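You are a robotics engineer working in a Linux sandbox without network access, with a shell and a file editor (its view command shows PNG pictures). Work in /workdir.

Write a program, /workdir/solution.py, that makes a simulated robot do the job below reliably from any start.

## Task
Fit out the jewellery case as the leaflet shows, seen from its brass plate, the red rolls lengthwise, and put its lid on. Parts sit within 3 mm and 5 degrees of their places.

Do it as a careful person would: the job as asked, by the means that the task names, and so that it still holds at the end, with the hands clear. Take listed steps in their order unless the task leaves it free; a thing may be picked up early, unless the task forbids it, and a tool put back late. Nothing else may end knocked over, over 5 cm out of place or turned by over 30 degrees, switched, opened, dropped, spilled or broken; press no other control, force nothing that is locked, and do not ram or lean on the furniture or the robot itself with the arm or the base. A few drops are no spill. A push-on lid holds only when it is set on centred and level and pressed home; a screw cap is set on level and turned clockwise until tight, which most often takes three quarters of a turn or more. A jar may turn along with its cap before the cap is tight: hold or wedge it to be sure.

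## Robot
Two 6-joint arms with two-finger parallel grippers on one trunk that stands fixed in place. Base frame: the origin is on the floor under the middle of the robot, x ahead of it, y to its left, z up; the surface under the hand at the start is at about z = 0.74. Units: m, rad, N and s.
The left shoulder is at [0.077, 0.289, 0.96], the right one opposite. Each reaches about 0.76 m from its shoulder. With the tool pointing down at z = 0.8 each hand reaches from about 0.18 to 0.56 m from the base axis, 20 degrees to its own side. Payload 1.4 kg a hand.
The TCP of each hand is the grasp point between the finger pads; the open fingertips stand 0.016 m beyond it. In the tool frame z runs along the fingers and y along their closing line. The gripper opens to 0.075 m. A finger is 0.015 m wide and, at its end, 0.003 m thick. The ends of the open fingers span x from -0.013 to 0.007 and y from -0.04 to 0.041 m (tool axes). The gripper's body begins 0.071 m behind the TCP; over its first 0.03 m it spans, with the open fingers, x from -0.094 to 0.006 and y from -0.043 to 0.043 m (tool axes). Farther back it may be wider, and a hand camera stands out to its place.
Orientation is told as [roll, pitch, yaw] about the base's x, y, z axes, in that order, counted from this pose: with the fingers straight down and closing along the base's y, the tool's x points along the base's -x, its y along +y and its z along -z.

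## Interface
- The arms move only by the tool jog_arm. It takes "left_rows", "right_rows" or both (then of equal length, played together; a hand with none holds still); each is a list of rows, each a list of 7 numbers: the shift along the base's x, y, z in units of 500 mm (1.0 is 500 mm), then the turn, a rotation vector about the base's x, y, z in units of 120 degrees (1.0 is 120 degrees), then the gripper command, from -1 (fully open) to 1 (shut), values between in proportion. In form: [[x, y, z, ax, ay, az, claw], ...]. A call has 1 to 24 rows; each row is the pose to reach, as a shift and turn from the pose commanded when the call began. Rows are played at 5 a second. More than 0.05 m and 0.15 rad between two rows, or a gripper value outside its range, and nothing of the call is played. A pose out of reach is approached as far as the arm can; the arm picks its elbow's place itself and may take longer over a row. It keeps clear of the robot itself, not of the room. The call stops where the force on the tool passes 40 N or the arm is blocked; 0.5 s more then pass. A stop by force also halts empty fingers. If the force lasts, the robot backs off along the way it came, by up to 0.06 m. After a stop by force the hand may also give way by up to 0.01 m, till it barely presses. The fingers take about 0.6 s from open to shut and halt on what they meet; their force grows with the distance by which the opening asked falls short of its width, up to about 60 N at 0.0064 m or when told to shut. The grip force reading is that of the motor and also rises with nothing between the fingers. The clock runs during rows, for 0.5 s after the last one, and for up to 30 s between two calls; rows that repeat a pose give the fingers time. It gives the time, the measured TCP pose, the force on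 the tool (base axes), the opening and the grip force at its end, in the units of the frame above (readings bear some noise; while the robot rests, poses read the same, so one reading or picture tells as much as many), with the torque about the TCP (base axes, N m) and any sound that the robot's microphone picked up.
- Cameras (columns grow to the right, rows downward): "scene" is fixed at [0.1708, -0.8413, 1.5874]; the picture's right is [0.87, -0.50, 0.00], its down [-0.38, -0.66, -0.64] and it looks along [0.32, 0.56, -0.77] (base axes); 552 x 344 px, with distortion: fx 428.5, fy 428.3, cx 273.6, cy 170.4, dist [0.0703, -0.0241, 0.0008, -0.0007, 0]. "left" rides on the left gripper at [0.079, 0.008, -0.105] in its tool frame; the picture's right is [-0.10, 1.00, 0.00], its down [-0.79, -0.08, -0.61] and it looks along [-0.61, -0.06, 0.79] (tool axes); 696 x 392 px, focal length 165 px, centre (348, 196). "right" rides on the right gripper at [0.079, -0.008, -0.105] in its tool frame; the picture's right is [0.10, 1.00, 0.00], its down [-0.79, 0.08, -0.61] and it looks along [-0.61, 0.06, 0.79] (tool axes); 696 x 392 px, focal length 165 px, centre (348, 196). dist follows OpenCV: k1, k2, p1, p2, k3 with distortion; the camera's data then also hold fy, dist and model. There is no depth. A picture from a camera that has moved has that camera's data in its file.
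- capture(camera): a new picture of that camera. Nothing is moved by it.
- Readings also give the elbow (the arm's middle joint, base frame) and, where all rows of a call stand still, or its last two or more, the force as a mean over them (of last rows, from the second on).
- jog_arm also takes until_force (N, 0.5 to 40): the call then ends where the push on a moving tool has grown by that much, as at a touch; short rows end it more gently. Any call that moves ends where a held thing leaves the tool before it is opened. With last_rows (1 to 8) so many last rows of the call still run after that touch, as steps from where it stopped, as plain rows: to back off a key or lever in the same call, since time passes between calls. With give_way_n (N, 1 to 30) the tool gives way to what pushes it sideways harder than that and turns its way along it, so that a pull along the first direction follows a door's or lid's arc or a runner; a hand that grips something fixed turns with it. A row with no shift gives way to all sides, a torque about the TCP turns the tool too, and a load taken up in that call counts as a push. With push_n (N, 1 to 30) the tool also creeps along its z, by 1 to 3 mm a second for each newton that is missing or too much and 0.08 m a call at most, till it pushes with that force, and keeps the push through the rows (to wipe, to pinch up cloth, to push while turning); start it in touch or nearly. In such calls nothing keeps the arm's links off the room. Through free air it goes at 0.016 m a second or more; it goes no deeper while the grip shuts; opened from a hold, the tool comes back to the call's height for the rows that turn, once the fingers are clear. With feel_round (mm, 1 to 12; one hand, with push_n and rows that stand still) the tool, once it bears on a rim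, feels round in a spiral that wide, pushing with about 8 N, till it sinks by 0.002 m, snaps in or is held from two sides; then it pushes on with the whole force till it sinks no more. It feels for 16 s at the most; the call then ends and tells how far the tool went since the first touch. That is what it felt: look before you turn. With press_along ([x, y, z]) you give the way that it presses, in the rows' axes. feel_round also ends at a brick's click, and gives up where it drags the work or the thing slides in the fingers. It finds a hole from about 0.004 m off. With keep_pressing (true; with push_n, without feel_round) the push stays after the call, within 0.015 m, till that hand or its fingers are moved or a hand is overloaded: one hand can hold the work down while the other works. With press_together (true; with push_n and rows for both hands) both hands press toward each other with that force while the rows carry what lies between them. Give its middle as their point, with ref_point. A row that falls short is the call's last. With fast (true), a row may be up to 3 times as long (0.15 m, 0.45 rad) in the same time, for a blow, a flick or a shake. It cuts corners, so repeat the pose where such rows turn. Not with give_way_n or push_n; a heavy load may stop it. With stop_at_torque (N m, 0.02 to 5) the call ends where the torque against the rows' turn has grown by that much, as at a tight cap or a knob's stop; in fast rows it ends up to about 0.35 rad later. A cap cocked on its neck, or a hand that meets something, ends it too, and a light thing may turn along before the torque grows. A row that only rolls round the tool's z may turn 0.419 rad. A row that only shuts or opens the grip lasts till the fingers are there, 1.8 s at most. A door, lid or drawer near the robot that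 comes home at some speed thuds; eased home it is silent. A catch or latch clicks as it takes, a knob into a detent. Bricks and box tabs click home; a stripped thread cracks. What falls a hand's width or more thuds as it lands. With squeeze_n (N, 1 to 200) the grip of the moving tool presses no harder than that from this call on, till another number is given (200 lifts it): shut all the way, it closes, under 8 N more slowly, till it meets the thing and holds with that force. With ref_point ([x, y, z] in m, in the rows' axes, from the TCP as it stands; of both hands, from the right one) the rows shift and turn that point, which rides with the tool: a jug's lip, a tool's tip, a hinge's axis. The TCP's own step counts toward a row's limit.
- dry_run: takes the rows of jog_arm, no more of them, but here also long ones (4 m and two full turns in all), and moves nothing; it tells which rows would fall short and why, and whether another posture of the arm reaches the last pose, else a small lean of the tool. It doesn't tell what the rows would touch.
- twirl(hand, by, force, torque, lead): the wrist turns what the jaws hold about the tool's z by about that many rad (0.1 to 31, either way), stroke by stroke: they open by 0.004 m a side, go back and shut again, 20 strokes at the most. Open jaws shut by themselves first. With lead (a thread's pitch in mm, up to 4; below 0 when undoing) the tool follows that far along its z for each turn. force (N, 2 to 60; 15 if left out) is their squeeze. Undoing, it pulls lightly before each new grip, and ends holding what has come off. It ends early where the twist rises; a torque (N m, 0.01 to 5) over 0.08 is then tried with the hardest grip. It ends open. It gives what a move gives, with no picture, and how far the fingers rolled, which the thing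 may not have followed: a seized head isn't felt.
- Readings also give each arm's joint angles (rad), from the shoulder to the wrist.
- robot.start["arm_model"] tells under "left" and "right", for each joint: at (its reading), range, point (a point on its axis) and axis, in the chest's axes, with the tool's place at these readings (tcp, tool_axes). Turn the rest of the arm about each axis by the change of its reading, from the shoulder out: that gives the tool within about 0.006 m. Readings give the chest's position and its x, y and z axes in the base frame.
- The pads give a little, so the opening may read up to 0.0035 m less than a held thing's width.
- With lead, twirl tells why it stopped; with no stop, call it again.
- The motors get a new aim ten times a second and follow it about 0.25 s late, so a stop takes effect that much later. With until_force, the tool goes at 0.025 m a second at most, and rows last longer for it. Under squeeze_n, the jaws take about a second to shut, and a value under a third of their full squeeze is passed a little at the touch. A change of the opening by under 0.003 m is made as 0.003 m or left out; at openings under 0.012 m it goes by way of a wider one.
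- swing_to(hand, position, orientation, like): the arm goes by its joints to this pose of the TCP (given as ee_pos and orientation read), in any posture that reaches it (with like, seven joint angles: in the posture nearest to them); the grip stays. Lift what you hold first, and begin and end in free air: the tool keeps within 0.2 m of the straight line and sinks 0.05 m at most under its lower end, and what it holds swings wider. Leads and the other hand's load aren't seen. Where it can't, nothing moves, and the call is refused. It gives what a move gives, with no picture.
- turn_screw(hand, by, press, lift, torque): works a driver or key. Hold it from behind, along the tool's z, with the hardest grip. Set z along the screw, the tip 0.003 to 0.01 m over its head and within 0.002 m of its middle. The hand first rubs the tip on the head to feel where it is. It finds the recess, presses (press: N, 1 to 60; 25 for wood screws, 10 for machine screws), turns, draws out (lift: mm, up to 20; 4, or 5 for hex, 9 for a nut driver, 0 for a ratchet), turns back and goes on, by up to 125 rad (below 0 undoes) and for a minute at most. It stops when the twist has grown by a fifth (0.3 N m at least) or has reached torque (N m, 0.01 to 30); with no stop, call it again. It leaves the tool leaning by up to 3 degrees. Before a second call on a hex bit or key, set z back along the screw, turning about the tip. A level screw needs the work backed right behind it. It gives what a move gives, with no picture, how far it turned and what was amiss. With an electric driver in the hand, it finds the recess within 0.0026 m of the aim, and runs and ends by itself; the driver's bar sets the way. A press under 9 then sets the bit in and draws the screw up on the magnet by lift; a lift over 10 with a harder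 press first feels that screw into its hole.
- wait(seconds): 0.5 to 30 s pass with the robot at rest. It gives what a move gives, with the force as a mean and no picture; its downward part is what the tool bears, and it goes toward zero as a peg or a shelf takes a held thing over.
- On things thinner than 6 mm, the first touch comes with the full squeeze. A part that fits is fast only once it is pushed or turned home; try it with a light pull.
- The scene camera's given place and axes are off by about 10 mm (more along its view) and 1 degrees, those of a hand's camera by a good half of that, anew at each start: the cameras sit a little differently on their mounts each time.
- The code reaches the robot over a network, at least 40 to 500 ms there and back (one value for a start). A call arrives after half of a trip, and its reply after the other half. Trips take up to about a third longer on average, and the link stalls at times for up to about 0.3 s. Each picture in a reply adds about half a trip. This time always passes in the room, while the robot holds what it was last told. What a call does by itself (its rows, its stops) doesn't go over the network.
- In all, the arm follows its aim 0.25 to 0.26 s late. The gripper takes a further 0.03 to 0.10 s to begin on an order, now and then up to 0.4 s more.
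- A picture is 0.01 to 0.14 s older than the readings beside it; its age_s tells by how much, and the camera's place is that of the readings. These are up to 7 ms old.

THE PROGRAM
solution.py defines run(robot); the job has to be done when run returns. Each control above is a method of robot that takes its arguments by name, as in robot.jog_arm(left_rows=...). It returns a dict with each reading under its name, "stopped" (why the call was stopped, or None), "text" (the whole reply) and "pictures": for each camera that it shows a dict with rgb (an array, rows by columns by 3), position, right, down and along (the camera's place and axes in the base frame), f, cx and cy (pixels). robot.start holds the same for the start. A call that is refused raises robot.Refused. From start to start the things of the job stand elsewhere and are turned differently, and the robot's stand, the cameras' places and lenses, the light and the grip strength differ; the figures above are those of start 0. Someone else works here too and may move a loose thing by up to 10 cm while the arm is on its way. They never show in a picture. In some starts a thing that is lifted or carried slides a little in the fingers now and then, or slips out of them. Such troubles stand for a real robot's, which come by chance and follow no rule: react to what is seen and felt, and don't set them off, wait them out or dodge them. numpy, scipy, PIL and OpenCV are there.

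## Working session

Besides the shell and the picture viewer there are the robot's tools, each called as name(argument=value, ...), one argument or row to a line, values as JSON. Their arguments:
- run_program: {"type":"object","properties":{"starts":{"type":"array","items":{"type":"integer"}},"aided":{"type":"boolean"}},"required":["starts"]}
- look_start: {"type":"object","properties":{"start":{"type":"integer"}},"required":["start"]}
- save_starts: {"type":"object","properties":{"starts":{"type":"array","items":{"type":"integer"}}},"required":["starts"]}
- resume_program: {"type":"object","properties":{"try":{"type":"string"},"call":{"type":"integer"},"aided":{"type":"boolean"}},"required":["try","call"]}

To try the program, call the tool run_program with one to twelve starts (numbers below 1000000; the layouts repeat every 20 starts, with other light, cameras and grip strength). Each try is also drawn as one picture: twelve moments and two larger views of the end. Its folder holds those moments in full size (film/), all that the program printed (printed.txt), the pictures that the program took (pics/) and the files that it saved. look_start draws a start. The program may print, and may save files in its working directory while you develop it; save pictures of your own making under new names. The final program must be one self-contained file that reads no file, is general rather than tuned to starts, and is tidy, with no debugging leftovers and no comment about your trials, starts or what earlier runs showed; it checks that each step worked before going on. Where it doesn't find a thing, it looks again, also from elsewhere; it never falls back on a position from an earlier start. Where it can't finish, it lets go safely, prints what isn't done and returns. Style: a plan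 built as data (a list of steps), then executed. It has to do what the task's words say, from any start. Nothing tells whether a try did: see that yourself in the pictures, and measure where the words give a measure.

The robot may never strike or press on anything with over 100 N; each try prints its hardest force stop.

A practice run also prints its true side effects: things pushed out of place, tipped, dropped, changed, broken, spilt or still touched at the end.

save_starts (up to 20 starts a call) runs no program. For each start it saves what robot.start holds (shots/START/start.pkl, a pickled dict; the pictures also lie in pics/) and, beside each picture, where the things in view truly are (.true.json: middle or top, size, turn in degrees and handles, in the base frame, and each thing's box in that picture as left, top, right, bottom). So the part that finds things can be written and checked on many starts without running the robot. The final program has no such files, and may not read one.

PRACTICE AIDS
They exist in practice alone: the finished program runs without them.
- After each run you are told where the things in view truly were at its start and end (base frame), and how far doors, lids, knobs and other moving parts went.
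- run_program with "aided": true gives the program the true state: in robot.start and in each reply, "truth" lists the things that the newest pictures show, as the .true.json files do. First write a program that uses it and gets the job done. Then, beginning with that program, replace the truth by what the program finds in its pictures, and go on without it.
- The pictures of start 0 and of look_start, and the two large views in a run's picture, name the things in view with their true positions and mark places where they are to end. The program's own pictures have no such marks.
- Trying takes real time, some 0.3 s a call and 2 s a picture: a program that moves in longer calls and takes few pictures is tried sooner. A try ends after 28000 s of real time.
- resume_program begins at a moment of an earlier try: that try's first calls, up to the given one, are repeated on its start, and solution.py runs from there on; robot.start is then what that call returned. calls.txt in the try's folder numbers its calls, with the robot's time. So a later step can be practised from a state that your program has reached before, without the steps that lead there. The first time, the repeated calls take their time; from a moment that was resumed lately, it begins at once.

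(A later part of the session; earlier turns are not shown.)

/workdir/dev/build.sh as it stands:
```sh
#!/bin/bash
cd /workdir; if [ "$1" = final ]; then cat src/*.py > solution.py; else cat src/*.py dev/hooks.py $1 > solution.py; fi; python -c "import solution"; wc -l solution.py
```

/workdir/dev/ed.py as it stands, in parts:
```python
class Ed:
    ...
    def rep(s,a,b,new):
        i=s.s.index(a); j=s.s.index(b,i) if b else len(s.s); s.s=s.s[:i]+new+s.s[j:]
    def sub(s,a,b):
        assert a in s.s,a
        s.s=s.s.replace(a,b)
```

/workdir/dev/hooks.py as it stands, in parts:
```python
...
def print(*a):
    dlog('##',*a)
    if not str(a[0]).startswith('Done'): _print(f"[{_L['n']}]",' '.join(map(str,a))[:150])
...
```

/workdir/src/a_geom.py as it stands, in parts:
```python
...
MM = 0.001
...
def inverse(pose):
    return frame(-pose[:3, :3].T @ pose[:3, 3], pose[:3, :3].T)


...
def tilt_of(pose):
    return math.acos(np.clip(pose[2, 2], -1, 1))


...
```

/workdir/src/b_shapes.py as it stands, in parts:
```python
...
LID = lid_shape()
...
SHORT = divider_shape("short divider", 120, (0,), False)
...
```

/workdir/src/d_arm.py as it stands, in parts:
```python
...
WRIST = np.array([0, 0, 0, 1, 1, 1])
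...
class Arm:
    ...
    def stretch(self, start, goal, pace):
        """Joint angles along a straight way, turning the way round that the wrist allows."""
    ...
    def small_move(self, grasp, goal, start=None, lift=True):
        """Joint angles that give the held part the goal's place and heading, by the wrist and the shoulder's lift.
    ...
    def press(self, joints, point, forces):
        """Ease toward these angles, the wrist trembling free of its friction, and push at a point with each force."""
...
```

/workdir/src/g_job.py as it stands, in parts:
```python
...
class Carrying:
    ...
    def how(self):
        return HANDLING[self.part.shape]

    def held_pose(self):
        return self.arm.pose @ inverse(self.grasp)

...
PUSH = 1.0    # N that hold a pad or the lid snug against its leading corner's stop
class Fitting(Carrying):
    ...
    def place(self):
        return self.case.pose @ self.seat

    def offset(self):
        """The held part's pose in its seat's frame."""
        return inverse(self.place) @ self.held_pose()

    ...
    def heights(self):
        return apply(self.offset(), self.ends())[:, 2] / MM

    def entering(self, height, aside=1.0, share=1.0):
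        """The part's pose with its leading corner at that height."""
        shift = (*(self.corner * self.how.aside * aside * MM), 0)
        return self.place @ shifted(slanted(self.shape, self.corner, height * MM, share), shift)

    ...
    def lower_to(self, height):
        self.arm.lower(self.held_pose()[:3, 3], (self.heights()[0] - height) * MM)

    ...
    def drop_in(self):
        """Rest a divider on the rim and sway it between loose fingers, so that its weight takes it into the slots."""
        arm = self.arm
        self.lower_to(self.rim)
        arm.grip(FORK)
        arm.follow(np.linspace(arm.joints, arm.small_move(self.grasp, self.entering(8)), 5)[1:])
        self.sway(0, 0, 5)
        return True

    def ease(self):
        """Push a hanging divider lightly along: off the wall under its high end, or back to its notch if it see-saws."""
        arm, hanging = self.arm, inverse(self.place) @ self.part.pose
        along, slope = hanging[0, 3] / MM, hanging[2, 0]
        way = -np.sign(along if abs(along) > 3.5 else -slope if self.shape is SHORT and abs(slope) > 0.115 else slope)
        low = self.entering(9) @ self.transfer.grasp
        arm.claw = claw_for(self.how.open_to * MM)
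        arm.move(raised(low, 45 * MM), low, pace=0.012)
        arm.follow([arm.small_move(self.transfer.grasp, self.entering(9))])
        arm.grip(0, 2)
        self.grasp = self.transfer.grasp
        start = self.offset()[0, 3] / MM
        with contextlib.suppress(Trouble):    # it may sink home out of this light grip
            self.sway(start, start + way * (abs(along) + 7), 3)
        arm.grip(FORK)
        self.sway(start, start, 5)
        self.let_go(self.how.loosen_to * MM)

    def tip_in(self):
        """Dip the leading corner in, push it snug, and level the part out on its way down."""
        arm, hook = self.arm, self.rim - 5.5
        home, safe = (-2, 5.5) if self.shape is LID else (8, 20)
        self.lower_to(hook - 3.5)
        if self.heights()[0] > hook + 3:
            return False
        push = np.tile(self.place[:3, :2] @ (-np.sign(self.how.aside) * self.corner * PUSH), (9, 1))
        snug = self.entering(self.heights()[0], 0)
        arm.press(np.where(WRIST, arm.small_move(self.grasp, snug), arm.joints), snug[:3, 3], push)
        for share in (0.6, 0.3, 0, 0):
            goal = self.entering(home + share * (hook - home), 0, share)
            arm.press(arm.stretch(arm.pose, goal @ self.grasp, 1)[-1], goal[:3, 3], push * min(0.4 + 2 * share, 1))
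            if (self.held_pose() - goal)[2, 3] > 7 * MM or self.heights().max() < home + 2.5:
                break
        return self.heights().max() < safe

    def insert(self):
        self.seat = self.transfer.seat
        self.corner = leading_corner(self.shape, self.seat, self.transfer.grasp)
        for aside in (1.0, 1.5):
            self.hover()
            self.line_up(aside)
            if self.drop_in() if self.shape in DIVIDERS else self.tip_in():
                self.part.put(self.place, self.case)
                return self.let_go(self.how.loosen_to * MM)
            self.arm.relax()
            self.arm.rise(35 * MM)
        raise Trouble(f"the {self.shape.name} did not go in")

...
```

```bash
cd /workdir; python - <<'E'
import glob,re
for d in sorted(glob.glob('runs/019_start*')):
    L=open(d+'/dev.txt').read().split('\n')
    for i,l in enumerate(L):
        if re.match(r'RESULT lid',l):
            print('--',d[9:],l[:40])
            j=max(j for j in range(i) if 'look<line_up' in L[j])
            for x in L[j:i]:
                if 'press' in x or 'relax' in x: print('  ',x.split()[0],x.split('off')[1].split(' w ')[0])
E
```

```text
-- start20 RESULT lid True  h -1.5 1.8
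   339  [1.6 4.2 8.2 | -2.2 1.8 0.1] h 2.4 13.9 F [ 0 -1 -3]
   340  [-0.7 -0.6 9.1 | -3.1 2.1 -0.1] h 1.8 16.4 F [-1  1 -1]
   341  [-1.2 -1.6 4.7 | -1.9 1.6 0.0] h -0.3 9.7 F [-2  2 -1]
   342  [-1.3 -1.9 1.9 | -1.3 1.2 -0.1] h -1.7 5.6 F [-4  1 -1]
   343  [-1.0 -1.8 0.2 | -0.6 0.6 -0.1] h -1.6 2.0 F [-6  0  0]
   344  [-1.2 -1.4 0.2 | -0.5 0.6 -0.0] h -1.5 1.8 F [-1  2  1]
-- start21 RESULT lid True  h -1.0 0.6
   283  [1.6 5.5 8.1 | -2.0 1.8 0.0] h 2.6 13.6 F [-1  0 -2]
   284  [-2.1 0.2 9.0 | -3.1 2.7 -0.2] h 0.7 17.3 F [-3 -1 -3]
   285  [-3.2 -2.0 4.8 | -1.7 1.8 -0.4] h -0.4 9.9 F [-5 -1 -1]
   286  [-3.3 -2.7 2.7 | -1.0 1.1 -0.4] h -0.3 5.7 F [-5  0 -1]
   287  [-2.6 -1.8 0.7 | -0.2 0.3 -0.4] h -0.1 1.5 F [-6 -2  0]
   288  [-0.6 -1.0 -0.2 | -0.2 0.3 -0.1] h -1.0 0.6 F [1 2 3]
-- start22 RESULT lid True  h -0.5 2.1
   327  [1.6 3.8 8.3 | -2.8 2.4 -0.2] h 0.8 15.7 F [-1 -1 -2]
   328  [-2.2 -0.5 10.0 | -3.7 3.3 -0.2] h -0.1 20.1 F [-3  0 -2]
   329  [-3.4 -2.4 4.6 | -2.1 2.0 -0.3] h -1.4 10.6 F [-5  0 -1]
   330  [-3.4 -2.9 2.6 | -1.3 1.3 -0.3] h -1.2 6.5 F [-7 -1  0]
   331  [-3.1 -3.1 2.0 | -0.6 0.5 -0.2] h 0.4 3.6 F [-7 -2  1]
   332  [-1.1 -1.6 0.8 | -0.5 0.4 -0.0] h -0.5 2.1 F [-1  0  2]
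-- start23 RESULT lid True  h -1.1 1.4
   502  [0.6 2.8 7.7 | -2.1 2.3 -0.1] h 1.1 14.3 F [-2 -2 -2]
   503  [-1.9 -0.1 8.1 | -2.6 2.8 -0.1] h 0.1 16.1 F [-1  0 -2]
   504  [-2.6 -0.6 3.0 | -1.7 1.5 -0.4] h -1.6 7.6 F [-3  0 -3]
   505  [-2.8 -0.7 1.8 | -0.6 1.4 -0.5] h -1.3 5.0 F [-6 -1 -1]
   506  [-2.6 -0.2 -0.0 | -0.2 0.7 -0.3] h -1.4 1.4 F [-2  1  5]
   507  [-2.3 -0.2 0.1 | -0.2 0.6 -0.3] h -1.1 1.4 F [-5  0  2]
-- start25 RESULT lid True  h -1.2 4.7
   366  [3.8 2.4 10.7 | -2.6 2.4 0.1] h 3.4 17.9 F [-1  0 -3]
   367  [-0.0 -1.5 11.9 | -3.2 3.2 0.2] h 2.5 21.3 F [ 0  0 -3]
   368  [-4.7 -6.5 7.5 | -2.7 2.1 0.5] h 0.6 14.3 F [-6 -3 -1]
   369  [-4.8 -6.4 4.8 | -2.2 1.2 0.5] h -0.0 9.6 F [-4 -3 -1]
   370  [-4.5 -6.2 1.9 | -1.0 0.6 0.5] h -0.3 4.1 F [-4 -2 -1]
   371  [-4.5 -3.4 1.8 | -1.1 0.9 0.2] h -1.2 4.7 F [ 4  1 -3]
-- start27 RESULT lid False  h -0.2 5.6
   361  [3.5 2.8 11.6 | -2.7 2.3 0.1] h 4.4 18.9 F [-2  1 -3]
   362  [-1.1 -0.1 13.2 | -3.3 3.2 0.3] h 3.6 22.8 F [-1  0 -3]
   363  [-5.7 -4.9 9.0 | -2.8 2.2 0.4] h 1.9 16.1 F [-5 -2 -1]
   364  [-5.6 -5.1 6.5 | -2.1 1.5 0.3] h 1.4 11.6 F [-5 -2 -1]
   365  [-5.5 -5.0 2.4 | -1.1 0.8 0.3] h -0.2 5.0 F [-5 -1 -1]
   366  [-4.8 -4.3 2.7 | -1.1 0.9 0.1] h -0.2 5.6 F [ 4  0 -3]
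-- start27 RESULT lid False  h 5.5 19.1
   379  [3.5 3.1 12.3 | -2.7 2.1 -0.1] h 5.5 19.1 F [ 0 -1 -2]
-- start27 RESULT lid False  h -1.7 6.5
   410  [2.8 2.5 12.5 | -2.9 2.6 0.1] h 4.5 20.5 F [-4  0 -3]
   411  [-1.5 0.4 13.2 | -3.3 3.5 0.2] h 3.2 23.2 F [-1 -1 -2]
   412  [-9.1 -6.9 9.2 | -2.9 2.8 0.4] h 0.8 17.5 F [-6 -3 -2]
   413  [-9.1 -6.8 6.8 | -2.2 2.0 0.4] h 0.6 13.0 F [-2 -2  0]
   414  [-8.8 -6.9 3.8 | -1.3 1.4 0.4] h -0.2 7.9 F [-6 -2  0]
   415  [-8.3 -6.0 2.4 | -1.4 1.4 0.2] h -1.7 6.5 F [4 2 1]
-- start27 RESULT lid False  h -2.0 6.0
   432  [4.8 4.0 9.9 | -2.4 2.1 0.0] h 3.2 16.5 F [-1  0 -2]
   433  [-1.1 -0.0 11.1 | -3.1 3.4 0.2] h 1.5 20.7 F [ 0 -2 -2]
   434  [-8.2 -6.1 8.4 | -2.7 2.7 0.3] h 0.5 16.3 F [-4 -2 -1]
   435  [-8.3 -6.4 6.1 | -2.1 2.0 0.4] h 0.2 12.1 F [-6 -2 -1]
   436  [-7.4 -6.0 4.2 | -1.3 1.1 0.3] h 0.8 7.7 F [-7 -4 -1]
   437  [-7.9 -6.0 2.0 | -1.4 1.4 0.3] h -2.0 6.0 F [7 0 3]
-- start27 RESULT lid True  h -0.3 1.3
   471  [3.6 3.0 9.3 | -2.4 1.9 -0.0] h 3.1 15.5 F [ 0  0 -3]
   472  [-1.4 -2.0 10.6 | -3.3 3.0 0.2] h 1.5 19.7 F [-2 -1 -1]
   473  [-1.4 -3.5 2.7 | -2.3 1.4 0.3] h -2.5 7.8 F [-5 -4 -1]
   474  [-1.7 -3.6 1.8 | -1.7 0.8 0.3] h -1.5 5.2 F [-7 -3  0]
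   475  [-1.0 -2.8 1.3 | -0.6 0.1 0.3] h 0.4 2.2 F [-9 -3  1]
   476  [-1.1 -1.7 0.5 | -0.6 0.1 0.2] h -0.3 1.3 F [1 0 5]
-- start30 RESULT lid True  h -2.5 0.5
   326  [1.7 5.6 7.1 | -2.1 2.2 -0.1] h 0.9 13.4 F [ 0  1 -2]
   327  [-0.2 -1.2 9.4 | -3.5 2.5 -0.3] h 0.8 18.1 F [ 0  1 -1]
   328  [-1.4 -2.3 2.6 | -2.1 1.6 -0.3] h -2.5 7.8 F [-6  0 -2]
   329  [-1.8 -2.4 0.7 | -1.1 1.2 -0.3] h -2.6 4.1 F [-6  2  0]
   330  [-1.5 -1.5 -0.4 | -0.2 0.8 -0.1] h -2.0 1.1 F [-6  1  2]
   331  [-1.1 -1.4 -1.0 | -0.4 0.6 -0.1] h -2.5 0.5 F [ 4  2 -1]
-- start34 RESULT lid True  h -0.1 2.5
   446  [1.1 6.3 7.4 | -2.4 2.0 -0.0] h 1.0 13.9 F [-2 -1 -1]
   447  [-1.9 -0.1 8.0 | -3.6 2.8 -0.1] h -1.1 17.2 F [-2  1 -2]
   448  [-3.4 -2.0 2.6 | -1.5 1.9 -0.3] h -2.4 7.6 F [-4  1 -2]
   449  [-3.1 -2.1 0.7 | -1.1 1.5 -0.3] h -3.3 4.6 F [-6  1 -1]
   450  [-2.5 -1.0 0.5 | 0.3 0.6 -0.3] h -0.1 1.2 F [-6  2  1]
   451  [-0.8 -1.2 1.2 | -0.4 0.5 -0.0] h -0.1 2.5 F [ 1  0 -2]
-- start35 RESULT lid True  h -2.5 2.6
   279  [3.7 2.4 8.6 | -2.4 1.7 0.0] h 2.8 14.3 F [-1  0 -2]
   280  [-1.7 -0.9 9.3 | -3.0 2.7 0.3] h 1.1 17.6 F [ 0 -1 -2]
   281  [-4.4 -4.8 6.1 | -2.3 2.1 0.5] h -0.4 12.6 F [-7 -2 -2]
   282  [-5.0 -5.0 3.1 | -1.8 1.3 0.5] h -1.4 7.6 F [-4 -2 -1]
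   283  [-4.7 -4.5 1.8 | -0.9 0.9 0.5] h -0.8 4.4 F [-4 -2 -1]
   284  [-5.0 -2.4 0.1 | -0.9 0.9 0.2] h -2.5 2.6 F [1 0 3]
-- start36 RESULT lid True  h -0.8 -0.1
   351  [4.5 2.4 8.3 | -2.7 1.9 0.1] h 1.8 14.8 F [-3 -2 -2]
   352  [-0.5 -1.5 9.1 | -3.4 2.9 0.3] h -0.1 18.2 F [-1 -1 -2]
   353  [-0.2 -2.5 4.0 | -2.2 1.0 0.4] h -0.4 8.3 F [-4 -3 -2]
   354  [-0.4 -2.6 1.4 | -1.2 0.3 0.3] h -0.6 3.3 F [-5 -2 -2]
   355  [-0.3 -2.2 -0.4 | -0.4 -0.1 0.3] h -0.8 -0.1 F [-5 -2  0]
-- start37 RESULT lid True  h -2.8 0.1
   329  [4.4 0.2 4.6 | 3.2 1.1 0.2] h -1.2 10.3 F [ 0  0 -2]
   330  [1.6 1.9 5.4 | 3.5 1.6 0.0] h -1.6 12.4 F [ 0  2 -2]
   331  [0.2 2.7 3.9 | 2.0 1.6 -0.1] h -1.2 9.0 F [ 4  5 -4]
   332  [-0.4 2.6 0.0 | 1.4 1.5 -0.2] h -4.2 4.3 F [3 4 0]
   333  [-0.2 2.1 -0.2 | 0.4 0.9 -0.2] h -2.2 1.8 F [ 2  4 -3]
   334  [0.2 2.5 -1.4 | 0.5 0.5 -0.0] h -2.8 0.1 F [-6 -2  0]
-- start39 RESULT lid True  h 0.5 3.5
   433  [-0.5 2.1 7.8 | -3.0 2.3 0.0] h 0.2 15.4 F [-3 -1 -3]
   434  [-2.2 -1.0 7.7 | -3.4 2.6 -0.1] h -0.9 16.3 F [-1 -1 -2]
   435  [-2.6 -1.8 5.5 | -2.3 1.5 -0.3] h 0.1 10.9 F [ 3  2 -2]
   436  [-3.5 -0.5 2.3 | -1.2 1.2 -0.3] h -1.3 5.9 F [-1  1  2]
   437  [-3.0 -0.2 2.3 | -0.4 0.8 -0.2] h 0.4 4.2 F [2 4 6]
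   438  [-2.9 0.1 2.0 | -0.3 0.7 -0.1] h 0.5 3.5 F [0 0 6]
```

```bash
cd /workdir/dev; cat ed.py; python - <<'E'
from ed import Ed
with Ed('src/g_job.py') as e:
    e.rep('    def tip_in(self):','    def insert(self):','''    def pushes(self, forces):
        """Forces of this size along the seat's x and y, toward the leading corner's stops, for one press."""
        return np.tile(self.place[:3, :2] @ (-np.sign(self.how.aside) * self.corner * forces), (9, 1))

    def snug_up(self):
        """Push the dipped corner against its two stops, and harder toward one that it has not reached."""
        arm, forces = self.arm, PUSH
        for lift in (0, 0, 1.5):
            if lift:
                self.lower_to(min(self.heights()[0] + lift, self.rim - 4))
            snug = self.entering(self.heights()[0], 0)
            arm.press(np.where(WRIST, arm.small_move(self.grasp, snug), arm.joints), snug[:3, 3], self.pushes(forces))
            loose = np.sign(self.how.aside) * self.corner * self.offset()[:2, 3] > 1 * MM
            if not loose.any() or self.shape is LID:
                return
            forces = np.where(loose, 2 * PUSH, 0.3 * PUSH)

    def tip_in(self):
        """Dip the leading corner in, push it snug, and level the part out on its way down."""
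        arm, hook = self.arm, self.rim - 5.5
        home, safe = (-2, 7) if self.shape is LID else (8, 20)
        self.lower_to(hook - 3.5)
        if self.heights()[0] > self.rim - 1.8:
            return False
        self.snug_up()
        for share in (0.6, 0.3, 0, 0):
            goal = self.entering(home + share * (hook - home), 0, share)
            joints = arm.stretch(arm.pose, goal @ self.grasp, 1)[-1]
            arm.press(joints, goal[:3, 3], self.pushes(PUSH * min(0.4 + 2 * share, 1)))
            if (self.held_pose() - goal)[2, 3] > 7 * MM or self.heights().max() < home + 2.5:
                break
        return self.heights().max() < safe

''')
    e.sub('''        """Push a hanging divider lightly along: off the wall under its high end, or back to its notch if it see-saws."""
        arm, hanging = self.arm, inverse(self.place) @ self.part.pose
        along, slope = hanging[0, 3] / MM, hanging[2, 0]
        way = -np.sign(along if abs(along) > 3.5 else -slope if self.shape is SHORT and abs(slope) > 0.115 else slope)
''','''        """Push a hanging divider lightly along, off the wall under its high end."""
        arm, hanging = self.arm, inverse(self.place) @ self.part.pose
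        along, slope = hanging[0, 3] / MM, hanging[2, 0]
        way = -np.sign(along if abs(along) > 3.5 else slope)
''')
    e.sub('''                return True
            self.ease()
''','''                return True
            if self.shape is SHORT and tilt_of(self.part.pose) > 0.115:    # its notch has bitten on the long one
                return False
            self.ease()
''')
E
cd ..; bash dev/build.sh
```

```text
class Ed:
    def __init__(s,p): s.p='/workdir/'+p; s.s=open(s.p).read()
    def __enter__(s): return s
    def __exit__(s,t,*a):
        if t is None: open(s.p,'w').write(s.s)
    def rep(s,a,b,new):
        i=s.s.index(a); j=s.s.index(b,i) if b else len(s.s); s.s=s.s[:i]+new+s.s[j:]
    def sub(s,a,b):
        assert a in s.s,a
        s.s=s.s.replace(a,b)
1868 solution.py
```

run_program(
  starts=[24,29,31,38,43,46,47,48,52,53,54,59],
  aided=true,
)

```text
start 24: the program ran to its end; ended at 678 s after 300 calls; force stops 0; side effects: none; picture: runs/020_start24/film.png
truly, at the start (base frame, m): walnut jewellery case middle [0.467, -0.193, 0.755], turned 29.0 degrees; long divider middle [0.618, 0.103, 0.757], turned -105.0 degrees; short divider middle [0.541, 0.125, 0.757], turned -105.0 degrees; short divider middle [0.579, 0.114, 0.757], turned -105.0 degrees; red ring pad middle [0.297, -0.074, 0.757], turned 172.0 degrees; red ring pad middle [0.264, -0.362, 0.757], turned 131.0 degrees; green brooch cushion middle [0.286, 0.07, 0.757], turned -43.0 degrees; blue stud pad middle [0.289, -0.162, 0.757], turned 144.0 degrees; blue stud pad middle [0.315, 0.21, 0.757], turned -94.0 degrees; glazed case lid middle [0.469, -0.472, 0.764], turned 50.0 degrees; green reel middle [0.32, 0.7, 0.75], turned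 -80.0 degrees; yellow carton middle [0.43, 0.68, 0.751], turned -95.0 degrees
truly, at the end (base frame, m): walnut jewellery case middle [0.47, -0.193, 0.755], turned 29.0 degrees; long divider middle [0.47, -0.193, 0.759], turned -151.0 degrees; short divider middle [0.444, -0.207, 0.759], turned 119.0 degrees; short divider middle [0.495, -0.179, 0.759], turned 119.0 degrees; red ring pad middle [0.507, -0.139, 0.764], turned -151.0 degrees; red ring pad middle [0.404, -0.196, 0.764], turned -151.0 degrees; green brooch cushion middle [0.456, -0.167, 0.764], turned -61.0 degrees; blue stud pad middle [0.433, -0.246, 0.764], turned 29.0 degrees; blue stud pad middle [0.536, -0.19, 0.764], turned 119.0 degrees; glazed case lid middle [0.47, -0.193, 0.787], turned 29.0 degrees; green reel middle [0.32, 0.7, 0.75], turned -80.0 degrees; yellow carton middle [0.43, 0.68, 0.751], turned -95.0 degrees; pink postal box right side middle [0.343, 0.832, 0.741], turned to 0.0 degrees (shut 90.0, open 0.0); pink postal box right back ear middle [0.431, 0.832, 0.741], turned to 0.0 degrees (shut 90.0, open 0.0)
truly, parts that move: pink postal box right front ear turns from 90 (shut) to 0 (open) degrees: -0 at the start, -0 to -0 on the way, -0 at the end; pink postal box right side turns from 90 (shut) to 0 (open) degrees: 0 at the start, 0 to 0 on the way, 0 at the end; pink postal box right back ear turns from 90 (shut) to 0 (open) degrees: 0 at the start, 0 to 0 on the way, 0 at the end

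start 29: the program ran to its end; ended at 652 s after 289 calls; force stops 0; side effects: none; picture: runs/020_start29/film.png
truly, at the start (base frame, m): walnut jewellery case middle [0.444, -0.157, 0.755], turned -87.0 degrees; long divider middle [0.501, 0.201, 0.757], turned -85.0 degrees; short divider middle [0.421, 0.194, 0.757], turned -85.0 degrees; short divider middle [0.461, 0.197, 0.757], turned -85.0 degrees; red ring pad middle [0.348, 0.06, 0.757], turned 134.0 degrees; red ring pad middle [0.303, -0.161, 0.757], turned -13.0 degrees; green brooch cushion middle [0.435, 0.001, 0.757], turned -95.0 degrees; blue stud pad middle [0.293, -0.283, 0.757], turned -90.0 degrees; blue stud pad middle [0.343, -0.368, 0.757], turned -115.0 degrees; glazed case lid middle [0.492, -0.382, 0.764], turned -95.0 degrees; divider rack middle [0.461, 0.197, 0.746], turned -85.0 degrees; leaflet middle [0.689, -0.188, 0.873], turned -88.0 degrees
truly, at the end (base frame, m): walnut jewellery case middle [0.445, -0.158, 0.755], turned -88.0 degrees; long divider middle [0.446, -0.158, 0.759], turned -88.0 degrees; short divider middle [0.445, -0.128, 0.759], turned 2.0 degrees; short divider middle [0.448, -0.187, 0.759], turned -178.0 degrees; red ring pad middle [0.478, -0.215, 0.764], turned 92.0 degrees; red ring pad middle [0.473, -0.098, 0.764], turned 92.0 degrees; green brooch cushion middle [0.476, -0.157, 0.764], turned -88.0 degrees; blue stud pad middle [0.415, -0.101, 0.764], turned -178.0 degrees; blue stud pad middle [0.42, -0.217, 0.764], turned -88.0 degrees; glazed case lid middle [0.447, -0.158, 0.787], turned -88.0 degrees; pink postal box right front ear middle [0.253, 0.882, 0.741], turned to -0.0 degrees (shut 90.0, open 0.0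)
truly, parts that move: pink postal box right front ear turns from 90 (shut) to 0 (open) degrees: -0 at the start, -0 to -0 on the way, -0 at the end; pink postal box right side turns from 90 (shut) to 0 (open) degrees: 0 at the start, 0 to 0 on the way, 0 at the end
[57] Not yet home: the long divider is 17 mm off its seat

start 31: the program ran to its end; ended at 669 s after 305 calls; force stops 0; side effects: none; picture: runs/020_start31/film.png
truly, at the start (base frame, m): walnut jewellery case middle [0.484, -0.24, 0.755], turned 10.0 degrees; long divider middle [0.604, 0.03, 0.757], turned -97.0 degrees; short divider middle [0.524, 0.04, 0.757], turned -97.0 degrees; short divider middle [0.564, 0.035, 0.757], turned -97.0 degrees; red ring pad middle [0.426, 0.013, 0.757], turned -166.0 degrees; red ring pad middle [0.392, -0.491, 0.757], turned 18.0 degrees; green brooch cushion middle [0.361, 0.128, 0.757], turned 45.0 degrees; blue stud pad middle [0.327, -0.076, 0.757], turned -170.0 degrees; blue stud pad middle [0.293, 0.028, 0.757], turned 124.0 degrees; glazed case lid middle [0.572, -0.503, 0.764], turned -109.0 degrees; divider rack middle [0.564, 0.035, 0.746], turned -97.0 degrees
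truly, at the end (base frame, m): walnut jewellery case middle [0.487, -0.241, 0.755], turned 10.0 degrees; long divider middle [0.487, -0.24, 0.759], turned -170.0 degrees; short divider middle [0.458, -0.245, 0.759], turned -80.0 degrees; short divider middle [0.516, -0.235, 0.759], turned 100.0 degrees; red ring pad middle [0.541, -0.201, 0.764], turned -170.0 degrees; red ring pad middle [0.425, -0.222, 0.764], turned 10.0 degrees; green brooch cushion middle [0.482, -0.211, 0.764], turned 10.0 degrees; blue stud pad middle [0.434, -0.279, 0.764], turned -170.0 degrees; blue stud pad middle [0.551, -0.259, 0.764], turned 100.0 degrees; glazed case lid middle [0.488, -0.241, 0.787], turned -170.0 degrees; green reel middle [0.37, 0.7, 0.75], turned -80.0 degrees; yellow carton middle [0.48, 0.68, 0.751], turned -95.0 degrees; pink postal box right front ear middle [0.303, 0.832, 0.741], turned to -0.0 degrees (shut 90.0, open 0.0); pink postal box right side middle [0.393, 0.832, 0.741], turned to 0.0 degrees (shut 90.0, open 0.0); pink postal box right back ear middle [0.481, 0.832, 0.741], turned to 0.0 degrees (shut 90.0, open 0.0)
truly, parts that move: pink postal box right front ear turns from 90 (shut) to 0 (open) degrees: -0 at the start, -0 to -0 on the way, -0 at the end; pink postal box right side turns from 90 (shut) to 0 (open) degrees: 0 at the start, 0 to 0 on the way, 0 at the end; pink postal box right back ear turns from 90 (shut) to 0 (open) degrees: 0 at the start, 0 to 0 on the way, 0 at the end
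[107] Not yet home: the short divider is 16 mm off its seat

start 38: the program ran to its end; ended at 894 s after 423 calls; force stops 0; side effects: none; picture: runs/020_start38/film.png
truly, at the start (base frame, m): walnut jewellery case middle [0.546, -0.268, 0.755], turned 173.0 degrees; long divider middle [0.603, 0.035, 0.757], turned -101.0 degrees; short divider middle [0.524, 0.051, 0.757], turned -101.0 degrees; short divider middle [0.563, 0.043, 0.757], turned -101.0 degrees; red ring pad middle [0.404, 0.056, 0.757], turned -95.0 degrees; red ring pad middle [0.387, -0.359, 0.757], turned -66.0 degrees; green brooch cushion middle [0.498, -0.127, 0.757], turned 106.0 degrees; blue stud pad middle [0.468, -0.421, 0.757], turned 97.0 degrees; blue stud pad middle [0.637, -0.129, 0.757], turned -42.0 degrees; glazed case lid middle [0.608, -0.639, 0.764], turned 128.0 degrees; divider rack middle [0.563, 0.043, 0.746], turned -101.0 degrees
truly, at the end (base frame, m): walnut jewellery case middle [0.559, -0.261, 0.755], turned 173.0 degrees; long divider middle [0.559, -0.262, 0.759], turned 173.0 degrees; short divider middle [0.589, -0.266, 0.759], turned 83.0 degrees; short divider middle [0.53, -0.258, 0.759], turned -97.0 degrees; red ring pad middle [0.497, -0.283, 0.764], turned 173.0 degrees; red ring pad middle [0.615, -0.298, 0.764], turned -7.0 degrees; green brooch cushion middle [0.556, -0.29, 0.764], turned 83.0 degrees; blue stud pad middle [0.621, -0.24, 0.764], turned 82.0 degrees; blue stud pad middle [0.504, -0.226, 0.764], turned -7.0 degrees; glazed case lid middle [0.56, -0.261, 0.787], turned 173.0 degrees; green reel middle [0.47, 0.6, 0.75], turned -80.0 degrees; pink postal box right side middle [0.493, 0.732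, 0.741], turned to 0.0 degrees (shut 90.0, open 0.0); pink postal box inner wall middle [0.356, 0.85, 0.741], turned to 0.0 degrees (shut 90.0, open 0.0); yellow carton middle [0.58, 0.58, 0.751], turned -95.0 degrees; pink postal box front wall middle [0.405, 0.85, 0.741], turned to -0.0 degrees (shut 90.0, open 0.0)
truly, parts that move: pink postal box right front ear turns from 90 (shut) to 0 (open) degrees: -0 at the start, -0 to -0 on the way, -0 at the end; pink postal box right side turns from 90 (shut) to 0 (open) degrees: 0 at the start, 0 to 0 on the way, 0 at the end; pink postal box front wall turns from 90 (shut) to 0 (open) degrees: -0 at the start, -0 to -0 on the way, -0 at the end; pink postal box inner wall turns from 90 (shut) to 0 (open) degrees: 0 at the start, 0 to 0 on the way, 0 at the end
[42] Trying again: the fingers shut to 17 mm on the long divider
[116] Not yet home: the short divider is 25 mm off its seat
[186] Not yet home: the short divider is 17 mm off its seat
[381] Trying again: the lid did not go in

start 43: the program ran to its end; ended at 653 s after 307 calls; force stops 0; side effects: none; picture: runs/020_start43/film.png
truly, at the start (base frame, m): walnut jewellery case middle [0.431, -0.143, 0.755], turned -96.0 degrees; long divider middle [0.612, 0.123, 0.757], turned -101.0 degrees; short divider middle [0.533, 0.137, 0.757], turned -101.0 degrees; short divider middle [0.573, 0.13, 0.757], turned -101.0 degrees; red ring pad middle [0.39, 0.177, 0.757], turned 120.0 degrees; red ring pad middle [0.257, -0.204, 0.757], turned -128.0 degrees; green brooch cushion middle [0.269, 0.09, 0.757], turned 100.0 degrees; blue stud pad middle [0.337, -0.379, 0.757], turned -45.0 degrees; blue stud pad middle [0.557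, -0.154, 0.757], turned 93.0 degrees; glazed case lid middle [0.518, -0.405, 0.764], turned 82.0 degrees; green reel middle [0.32, 0.75, 0.75], turned -80.0 degrees; yellow carton middle [0.43, 0.73, 0.751], turned -95.0 degrees
truly, at the end (base frame, m): walnut jewellery case middle [0.431, -0.141, 0.755], turned -96.0 degrees; long divider middle [0.432, -0.141, 0.759], turned -96.0 degrees; short divider middle [0.435, -0.112, 0.759], turned -6.0 degrees; short divider middle [0.429, -0.17, 0.759], turned -6.0 degrees; red ring pad middle [0.455, -0.203, 0.764], turned 84.0 degrees; red ring pad middle [0.468, -0.086, 0.764], turned -96.0 degrees; green brooch cushion middle [0.461, -0.144, 0.764], turned 84.0 degrees; blue stud pad middle [0.408, -0.081, 0.764], turned -6.0 degrees; blue stud pad middle [0.397, -0.196, 0.764], turned 84.0 degrees; glazed case lid middle [0.433, -0.142, 0.787], turned 84.0 degrees; green reel middle [0.32, 0.75, 0.75], turned -80.0 degrees; yellow carton middle [0.43, 0.73, 0.751], turned -95.0 degrees
truly, parts that move: pink postal box right side turns from 90 (shut) to 0 (open) degrees: 0 at the start, 0 to 0 on the way, 0 at the end; pink postal box right front ear turns from 90 (shut) to 0 (open) degrees: -0 at the start, -0 to -0 on the way, -0 at the end
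[74] Not yet home: the long divider is 15 mm off its seat

start 46: the program ran to its end; ended at 811 s after 368 calls; force stops 0; side effects: none; picture: runs/020_start46/film.png
truly, at the start (base frame, m): walnut jewellery case middle [0.523, -0.14, 0.755], turned 151.0 degrees; long divider middle [0.553, 0.134, 0.757], turned -84.0 degrees; short divider middle [0.474, 0.126, 0.757], turned -84.0 degrees; short divider middle [0.514, 0.13, 0.757], turned -84.0 degrees; red ring pad middle [0.346, 0.136, 0.757], turned -154.0 degrees; red ring pad middle [0.384, -0.305, 0.757], turned 60.0 degrees; green brooch cushion middle [0.389, 0.023, 0.757], turned -92.0 degrees; blue stud pad middle [0.339, -0.194, 0.757], turned -16.0 degrees; blue stud pad middle [0.347, -0.073, 0.757], turned 44.0 degrees; glazed case lid middle [0.498, -0.492, 0.764], turned 165.0 degrees; green reel middle [0.37, 0.7, 0.75], turned -80.0 degrees; yellow carton middle [0.48, 0.68, 0.751], turned -95.0 degrees
truly, at the end (base frame, m): walnut jewellery case middle [0.535, -0.135, 0.755], turned 149.0 degrees; long divider middle [0.535, -0.136, 0.759], turned -30.0 degrees; short divider middle [0.56, -0.151, 0.759], turned -121.0 degrees; short divider middle [0.51, -0.121, 0.759], turned 59.0 degrees; red ring pad middle [0.47, -0.132, 0.764], turned 150.0 degrees; red ring pad middle [0.57, -0.19, 0.764], turned -30.0 degrees; green brooch cushion middle [0.52, -0.161, 0.764], turned -120.0 degrees; blue stud pad middle [0.6, -0.14, 0.764], turned -31.0 degrees; blue stud pad middle [0.499, -0.082, 0.764], turned 59.0 degrees; glazed case lid middle [0.535, -0.135, 0.787], turned 149.0 degrees; green reel middle [0.37, 0.7, 0.75], turned -80.0 degrees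; yellow carton middle [0.48, 0.68, 0.751], turned -95.0 degrees
truly, parts that move: pink postal box right front ear turns from 90 (shut) to 0 (open) degrees: -0 at the start, -0 to -0 on the way, -0 at the end; pink postal box right side turns from 90 (shut) to 0 (open) degrees: 0 at the start, 0 to 0 on the way, 0 at the end; pink postal box right back ear turns from 90 (shut) to 0 (open) degrees: 0 at the start, 0 to 0 on the way, 0 at the end
[54] Not yet home: the long divider is 17 mm off its seat
[65] Not yet home: the long divider is 16 mm off its seat
[105] Not yet home: the short divider is 16 mm off its seat
[116] Not yet home: the short divider is 16 mm off its seat
[127] Not yet home: the short divider is 17 mm off its seat

start 47: the program ran to its end; ended at 971 s after 362 calls; force stops 0; side effects: none; picture: runs/020_start47/film.png
truly, at the start (base frame, m): walnut jewellery case middle [0.515, -0.164, 0.755], turned -14.0 degrees; long divider middle [0.564, 0.104, 0.757], turned -72.0 degrees; short divider middle [0.488, 0.079, 0.757], turned -72.0 degrees; short divider middle [0.526, 0.092, 0.757], turned -72.0 degrees; red ring pad middle [0.68, 0.111, 0.757], turned 113.0 degrees; red ring pad middle [0.395, -0.431, 0.757], turned 63.0 degrees; green brooch cushion middle [0.397, 0.047, 0.757], turned 122.0 degrees; blue stud pad middle [0.342, -0.225, 0.757], turned 141.0 degrees; blue stud pad middle [0.315, 0.133, 0.757], turned 159.0 degrees; glazed case lid middle [0.632, -0.572, 0.764], turned 74.0 degrees; green reel middle [0.37, 0.65, 0.75], turned -80.0 degrees; yellow carton middle [0.48, 0.63, 0.751], turned -95.0 degrees; pink postal box right front ear middle [0.303, 0.782, 0.741], turned to -0.0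 degrees (shut 90.0, open 0.0); pink postal box right side middle [0.393, 0.782, 0.741], turned to 0.0 degrees (shut 90.0, open 0.0)
truly, at the end (base frame, m): walnut jewellery case middle [0.515, -0.164, 0.755], turned -14.0 degrees; long divider middle [0.515, -0.164, 0.759], turned -14.0 degrees; short divider middle [0.487, -0.156, 0.759], turned -104.0 degrees; short divider middle [0.544, -0.171, 0.759], turned -104.0 degrees; red ring pad middle [0.767, 0.152, 0.757], turned 112.0 degrees; red ring pad middle [0.465, -0.121, 0.764], turned -14.0 degrees; green brooch cushion middle [0.522, -0.135, 0.764], turned 76.0 degrees; blue stud pad middle [0.342, -0.225, 0.757], turned 141.0 degrees; blue stud pad middle [0.315, 0.133, 0.757], turned 159.0 degrees; glazed case lid middle [0.632, -0.572, 0.764], turned 74.0 degrees; green reel middle [0.37, 0.65, 0.75], turned -80.0 degrees; yellow carton middle [0.48, 0.63, 0.751], turned -95.0 degrees; pink postal box right side middle [0.393, 0.782, 0.741], turned to 0.0 degrees (shut 90.0, open 0.0); pink postal box right back ear middle [0.481, 0.782, 0.741], turned to 0.0 degrees (shut 90.0, open 0.0)
truly, parts that move: pink postal box right front ear turns from 90 (shut) to 0 (open) degrees: -0 at the start, -0 to -0 on the way, -0 at the end; pink postal box right side turns from 90 (shut) to 0 (open) degrees: 0 at the start, 0 to 0 on the way, 0 at the end; pink postal box right back ear turns from 90 (shut) to 0 (open) degrees: 0 at the start, 0 to 0 on the way, 0 at the end; pink postal box inner wall turns from 90 (shut) to 0 (open) degrees: 0 at the start, 0 to 0 on the way, 0 at the end; pink postal box front wall turns from 90 (shut) to 0 (open) degrees: -0 at the start, -0 to -0 on the way, -0 at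 the end
[216] Trying again: no hand can bring the red pad to its place
[228] Trying again: no hand can bring the red pad to its place
[240] Trying again: no hand can bring the red pad to its place
[252] Trying again: no hand can bring the red pad to its place
[264] Trying again: no hand can bring the red pad to its place
[276] Trying again: no hand can bring the red pad to its place
[288] Trying again: no hand can bring the red pad to its place
[300] Trying again: no hand can bring the red pad to its place
[312] Trying again: no hand can bring the red pad to its place
[324] Trying again: no hand can bring the red pad to its place
[336] Trying again: no hand can bring the red pad to its place
[348] Trying again: no hand can bring the red pad to its place
[360] Stopped: the red pad could not be fitted. Not done: fit the red pad, back right; fit the blue pad, front left; fit the blue pad, front right; fit the

start 48: the program ran to its end; ended at 823 s after 346 calls; force stops 0; side effects: none; picture: runs/020_start48/film.png
truly, at the start (base frame, m): walnut jewellery case middle [0.519, -0.17, 0.755], turned 7.0 degrees; long divider middle [0.578, 0.091, 0.757], turned -58.0 degrees; short divider middle [0.511, 0.049, 0.757], turned -58.0 degrees; short divider middle [0.544, 0.07, 0.757], turned -58.0 degrees; red ring pad middle [0.404, 0.224, 0.757], turned -105.0 degrees; red ring pad middle [0.322, -0.155, 0.757], turned 176.0 degrees; green brooch cushion middle [0.341, 0.076, 0.757], turned 66.0 degrees; blue stud pad middle [0.33, -0.239, 0.757], turned -161.0 degrees; blue stud pad middle [0.317, -0.024, 0.757], turned -39.0 degrees; glazed case lid middle [0.506, -0.392, 0.764], turned 90.0 degrees; divider rack middle [0.544,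 0.07, 0.746], turned -58.0 degrees
truly, at the end (base frame, m): walnut jewellery case middle [0.52, -0.167, 0.755], turned 7.0 degrees; long divider middle [0.52, -0.166, 0.759], turned -173.0 degrees; short divider middle [0.491, -0.17, 0.759], turned -83.0 degrees; short divider middle [0.549, -0.163, 0.759], turned -83.0 degrees; red ring pad middle [0.575, -0.129, 0.764], turned -173.0 degrees; red ring pad middle [0.458, -0.145, 0.764], turned -173.0 degrees; green brooch cushion middle [0.516, -0.138, 0.764], turned 7.0 degrees; blue stud pad middle [0.465, -0.203, 0.764], turned -173.0 degrees; blue stud pad middle [0.582, -0.188, 0.764], turned -83.0 degrees; glazed case lid middle [0.52, -0.166, 0.787], turned -173.0 degrees

start 52: the program ran to its end; ended at 610 s after 285 calls; force stops 0; side effects: none; picture: runs/020_start52/film.png
truly, at the start (base frame, m): walnut jewellery case middle [0.496, -0.229, 0.755], turned -174.0 degrees; long divider middle [0.569, -0.001, 0.757], turned -80.0 degrees; short divider middle [0.491, -0.015, 0.757], turned -80.0 degrees; short divider middle [0.53, -0.008, 0.757], turned -80.0 degrees; red ring pad middle [0.375, -0.014, 0.757], turned 144.0 degrees; red ring pad middle [0.325, -0.283, 0.757], turned 99.0 degrees; green brooch cushion middle [0.408, 0.136, 0.757], turned 55.0 degrees; blue stud pad middle [0.426, -0.533, 0.757], turned -108.0 degrees; blue stud pad middle [0.339, -0.43, 0.757], turned 64.0 degrees; glazed case lid middle [0.534, -0.403, 0.764], turned -178.0 degrees; green reel middle [0.37, 0.6, 0.75], turned -80.0 degrees; yellow carton middle [0.48, 0.58, 0.751], turned -95.0 degrees; divider rack middle [0.53, -0.008, 0.746], turned -80.0 degrees; pink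 postal box right front ear middle [0.303, 0.732, 0.741], turned to -0.0 degrees (shut 90.0, open 0.0); pink postal box right side middle [0.393, 0.732, 0.741], turned to 0.0 degrees (shut 90.0, open 0.0)
truly, at the end (base frame, m): walnut jewellery case middle [0.498, -0.229, 0.755], turned -175.0 degrees; long divider middle [0.498, -0.23, 0.759], turned 5.0 degrees; short divider middle [0.527, -0.227, 0.759], turned -85.0 degrees; short divider middle [0.469, -0.232, 0.759], turned -85.0 degrees; red ring pad middle [0.443, -0.264, 0.764], turned -175.0 degrees; red ring pad middle [0.56, -0.253, 0.764], turned -175.0 degrees; green brooch cushion middle [0.5, -0.259, 0.764], turned 5.0 degrees; blue stud pad middle [0.436, -0.207, 0.764], turned -85.0 degrees; blue stud pad middle [0.553, -0.195, 0.764], turned 95.0 degrees; glazed case lid middle [0.499, -0.23, 0.787], turned -175.0 degrees; pink postal box right front ear middle [0.303, 0.732, 0.741], turned to -0.0 degrees (shut 90.0, open 0.0); pink postal box right side middle [0.393, 0.732, 0.741], turned to 0.0 degrees (shut 90.0, open 0.0); pink postal box inner wall middle [0.256, 0.85, 0.741], turned to 0.0 degrees (shut 90.0, open 0.0); pink postal box wall top middle [0.28, 0.85, 0.741], turned to -0.0 degrees (shut 90.0, open 0.0); pink postal box front wall middle [0.305, 0.85, 0.741], turned to -0.0 degrees (shut 90.0, open 0.0); pink postal box middle [0.393, 0.85, 0.741], turned -90.0 degrees
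truly, parts that move: pink postal box right front ear turns from 90 (shut) to 0 (open) degrees: -0 at the start, -0 to -0 on the way, -0 at the end; pink postal box right side turns from 90 (shut) to 0 (open) degrees: 0 at the start, 0 to 0 on the way, 0 at the end; pink postal box right back ear turns from 90 (shut) to 0 (open) degrees: 0 at the start, 0 to 0 on the way, 0 at the end; pink postal box inner wall turns from 90 (shut) to 0 (open) degrees: 0 at the start, 0 to 0 on the way, 0 at the end; pink postal box wall top turns from 90 (shut) to 0 (open) degrees: -0 at the start, -0 to -0 on the way, -0 at the end; pink postal box front wall turns from 90 (shut) to 0 (open) degrees: -0 at the start, -0 to -0 on the way, -0 at the end

start 53: the program ran to its end; ended at 790 s after 369 calls; force stops 0; side effects: none; picture: runs/020_start53/film.png
truly, at the start (base frame, m): walnut jewellery case middle [0.524, -0.09, 0.755], turned -74.0 degrees; long divider middle [0.594, 0.258, 0.757], turned -54.0 degrees; short divider middle [0.529, 0.21, 0.757], turned -54.0 degrees; short divider middle [0.561, 0.234, 0.757], turned -54.0 degrees; red ring pad middle [0.369, -0.053, 0.757], turned 156.0 degrees; red ring pad middle [0.356, -0.213, 0.757], turned -27.0 degrees; green brooch cushion middle [0.355, 0.252, 0.757], turned -122.0 degrees; blue stud pad middle [0.41, -0.353, 0.757], turned 45.0 degrees; blue stud pad middle [0.407, 0.128, 0.757], turned 160.0 degrees; glazed case lid middle [0.629, -0.4, 0.764], turned 70.0 degrees; divider rack middle [0.561, 0.234, 0.746], turned -54.0 degrees
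truly, at the end (base frame, m): walnut jewellery case middle [0.53, -0.091, 0.755], turned -73.0 degrees; long divider middle [0.531, -0.091, 0.759], turned -73.0 degrees; short divider middle [0.522, -0.063, 0.759], turned 17.0 degrees; short divider middle [0.539, -0.119, 0.759], turned 17.0 degrees; red ring pad middle [0.576, -0.139, 0.764], turned 107.0 degrees; red ring pad middle [0.542, -0.026, 0.764], turned -73.0 degrees; green brooch cushion middle [0.559, -0.082, 0.764], turned -163.0 degrees; blue stud pad middle [0.486, -0.044, 0.764], turned 17.0 degrees; blue stud pad middle [0.519, -0.155, 0.764], turned 107.0 degrees; glazed case lid middle [0.532, -0.092, 0.787], turned 107.0 degrees; green reel middle [0.42, 0.8, 0.75], turned -80.0 degrees; yellow carton middle [0.53, 0.78, 0.751], turned -95.0 degrees
[55] Not yet home: the long divider is 17 mm off its seat
[90] Not yet home: the short divider is 17 mm off its seat
[146] Not yet home: the short divider is 16 mm off its seat
[197] Trying again: the green cushion did not go in

start 54: the program ran to its end; ended at 792 s after 344 calls; force stops 0; side effects: none; picture: runs/020_start54/film.png
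truly, at the start (base frame, m): walnut jewellery case middle [0.393, -0.219, 0.755], turned 88.0 degrees; long divider middle [0.553, 0.018, 0.757], turned -63.0 degrees; short divider middle [0.482, -0.019, 0.757], turned -63.0 degrees; short divider middle [0.518, -0.001, 0.757], turned -63.0 degrees; red ring pad middle [0.394, -0.02, 0.757], turned -93.0 degrees; red ring pad middle [0.265, -0.183, 0.757], turned 167.0 degrees; green brooch cushion middle [0.392, 0.184, 0.757], turned 60.0 degrees; blue stud pad middle [0.546, -0.337, 0.757], turned -104.0 degrees; blue stud pad middle [0.279, -0.052, 0.757], turned 126.0 degrees; glazed case lid middle [0.424, -0.499, 0.764], turned -174.0 degrees; divider rack middle [0.518, -0.001, 0.746], turned -63.0 degrees
truly, at the end (base frame, m): walnut jewellery case middle [0.396, -0.222, 0.755], turned 88.0 degrees; long divider middle [0.395, -0.222, 0.759], turned -92.0 degrees; short divider middle [0.394, -0.251, 0.759], turned -2.0 degrees; short divider middle [0.396, -0.192, 0.759], turned -2.0 degrees; red ring pad middle [0.368, -0.162, 0.764], turned -92.0 degrees; red ring pad middle [0.364, -0.279, 0.764], turned 88.0 degrees; green brooch cushion middle [0.366, -0.22, 0.764], turned 88.0 degrees; blue stud pad middle [0.427, -0.165, 0.764], turned -92.0 degrees; blue stud pad middle [0.423, -0.281, 0.764], turned -2.0 degrees; glazed case lid middle [0.396, -0.222, 0.787], turned -92.0 degrees; green reel middle [0.32, 0.65, 0.75], turned -80.0 degrees; yellow carton middle [0.43, 0.63, 0.751], turned -95.0 degrees; pink postal box right front ear middle [0.253, 0.782, 0.741], turned to -0.0 degrees (shut 90.0, open 0.0); pink postal box right side middle [0.343, 0.782, 0.741], turned to 0.0 degrees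 (shut 90.0, open 0.0); pink postal box right back ear middle [0.431, 0.782, 0.741], turned to 0.0 degrees (shut 90.0, open 0.0); pink postal box right lid wing middle [0.517, 0.792, 0.741], turned to 0.0 degrees (shut 90.0, open 0.0)
truly, parts that move: pink postal box right front ear turns from 90 (shut) to 0 (open) degrees: -0 at the start, -0 to -0 on the way, -0 at the end; pink postal box right side turns from 90 (shut) to 0 (open) degrees: 0 at the start, 0 to 0 on the way, 0 at the end; pink postal box front wall turns from 90 (shut) to 0 (open) degrees: -0 at the start, -0 to -0 on the way, -0 at the end; pink postal box wall top turns from 90 (shut) to 0 (open) degrees: -0 at the start, -0 to -0 on the way, -0 at the end; pink postal box inner wall turns from 90 (shut) to 0 (open) degrees: 0 at the start, 0 to 0 on the way, 0 at the end; pink postal box right lid wing turns from 90 (shut) to 0 (open) degrees: 0 at the start, 0 to 0 on the way, 0 at the end; pink postal box right back ear turns from 90 (shut) to 0 (open) degrees: 0 at the start, 0 to 0 on the way, 0 at the end
[55] Not yet home: the long divider is 17 mm off its seat
[117] Not yet home: the short divider is 16 mm off its seat
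[128] Not yet home: the short divider is 16 mm off its seat
[139] Not yet home: the short divider is 17 mm off its seat
[150] Not yet home: the short divider is 16 mm off its seat

start 59: the program ran to its end; ended at 591 s after 280 calls; force stops 0; side effects: none; picture: runs/020_start59/film.png
truly, at the start (base frame, m): walnut jewellery case middle [0.503, -0.167, 0.755], turned -138.0 degrees; long divider middle [0.524, 0.105, 0.757], turned -127.0 degrees; short divider middle [0.459, 0.153, 0.757], turned -127.0 degrees; short divider middle [0.491, 0.129, 0.757], turned -127.0 degrees; red ring pad middle [0.317, 0.238, 0.757], turned 66.0 degrees; red ring pad middle [0.313, -0.338, 0.757], turned -169.0 degrees; green brooch cushion middle [0.374, 0.139, 0.757], turned -83.0 degrees; blue stud pad middle [0.307, -0.236, 0.757], turned -174.0 degrees; blue stud pad middle [0.298, 0.013, 0.757], turned -15.0 degrees; glazed case lid middle [0.456, -0.487, 0.764], turned 74.0 degrees; divider rack middle [0.491, 0.129, 0.746], turned -127.0 degrees
truly, at the end (base frame, m): walnut jewellery case middle [0.501, -0.171, 0.755], turned -138.0 degrees; long divider middle [0.502, -0.171, 0.759], turned -138.0 degrees; short divider middle [0.524, -0.152, 0.759], turned 132.0 degrees; short divider middle [0.479, -0.191, 0.759], turned 132.0 degrees; red ring pad middle [0.476, -0.232, 0.764], turned 42.0 degrees; red ring pad middle [0.565, -0.154, 0.764], turned -138.0 degrees; green brooch cushion middle [0.521, -0.193, 0.764], turned -48.0 degrees; blue stud pad middle [0.527, -0.11, 0.764], turned -138.0 degrees; blue stud pad middle [0.438, -0.189, 0.764], turned -138.0 degrees; glazed case lid middle [0.501, -0.172, 0.787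], turned 42.0 degrees; green reel middle [0.37, 0.75, 0.75], turned -80.0 degrees; yellow carton middle [0.48, 0.73, 0.751], turned -95.0 degrees; pink postal box right front ear middle [0.303, 0.882, 0.741], turned to -0.0 degrees (shut 90.0, open 0.0)
truly, parts that move: pink postal box right front ear turns from 90 (shut) to 0 (open) degrees: -0 at the start, -0 to -0 on the way, -0 at the end
```

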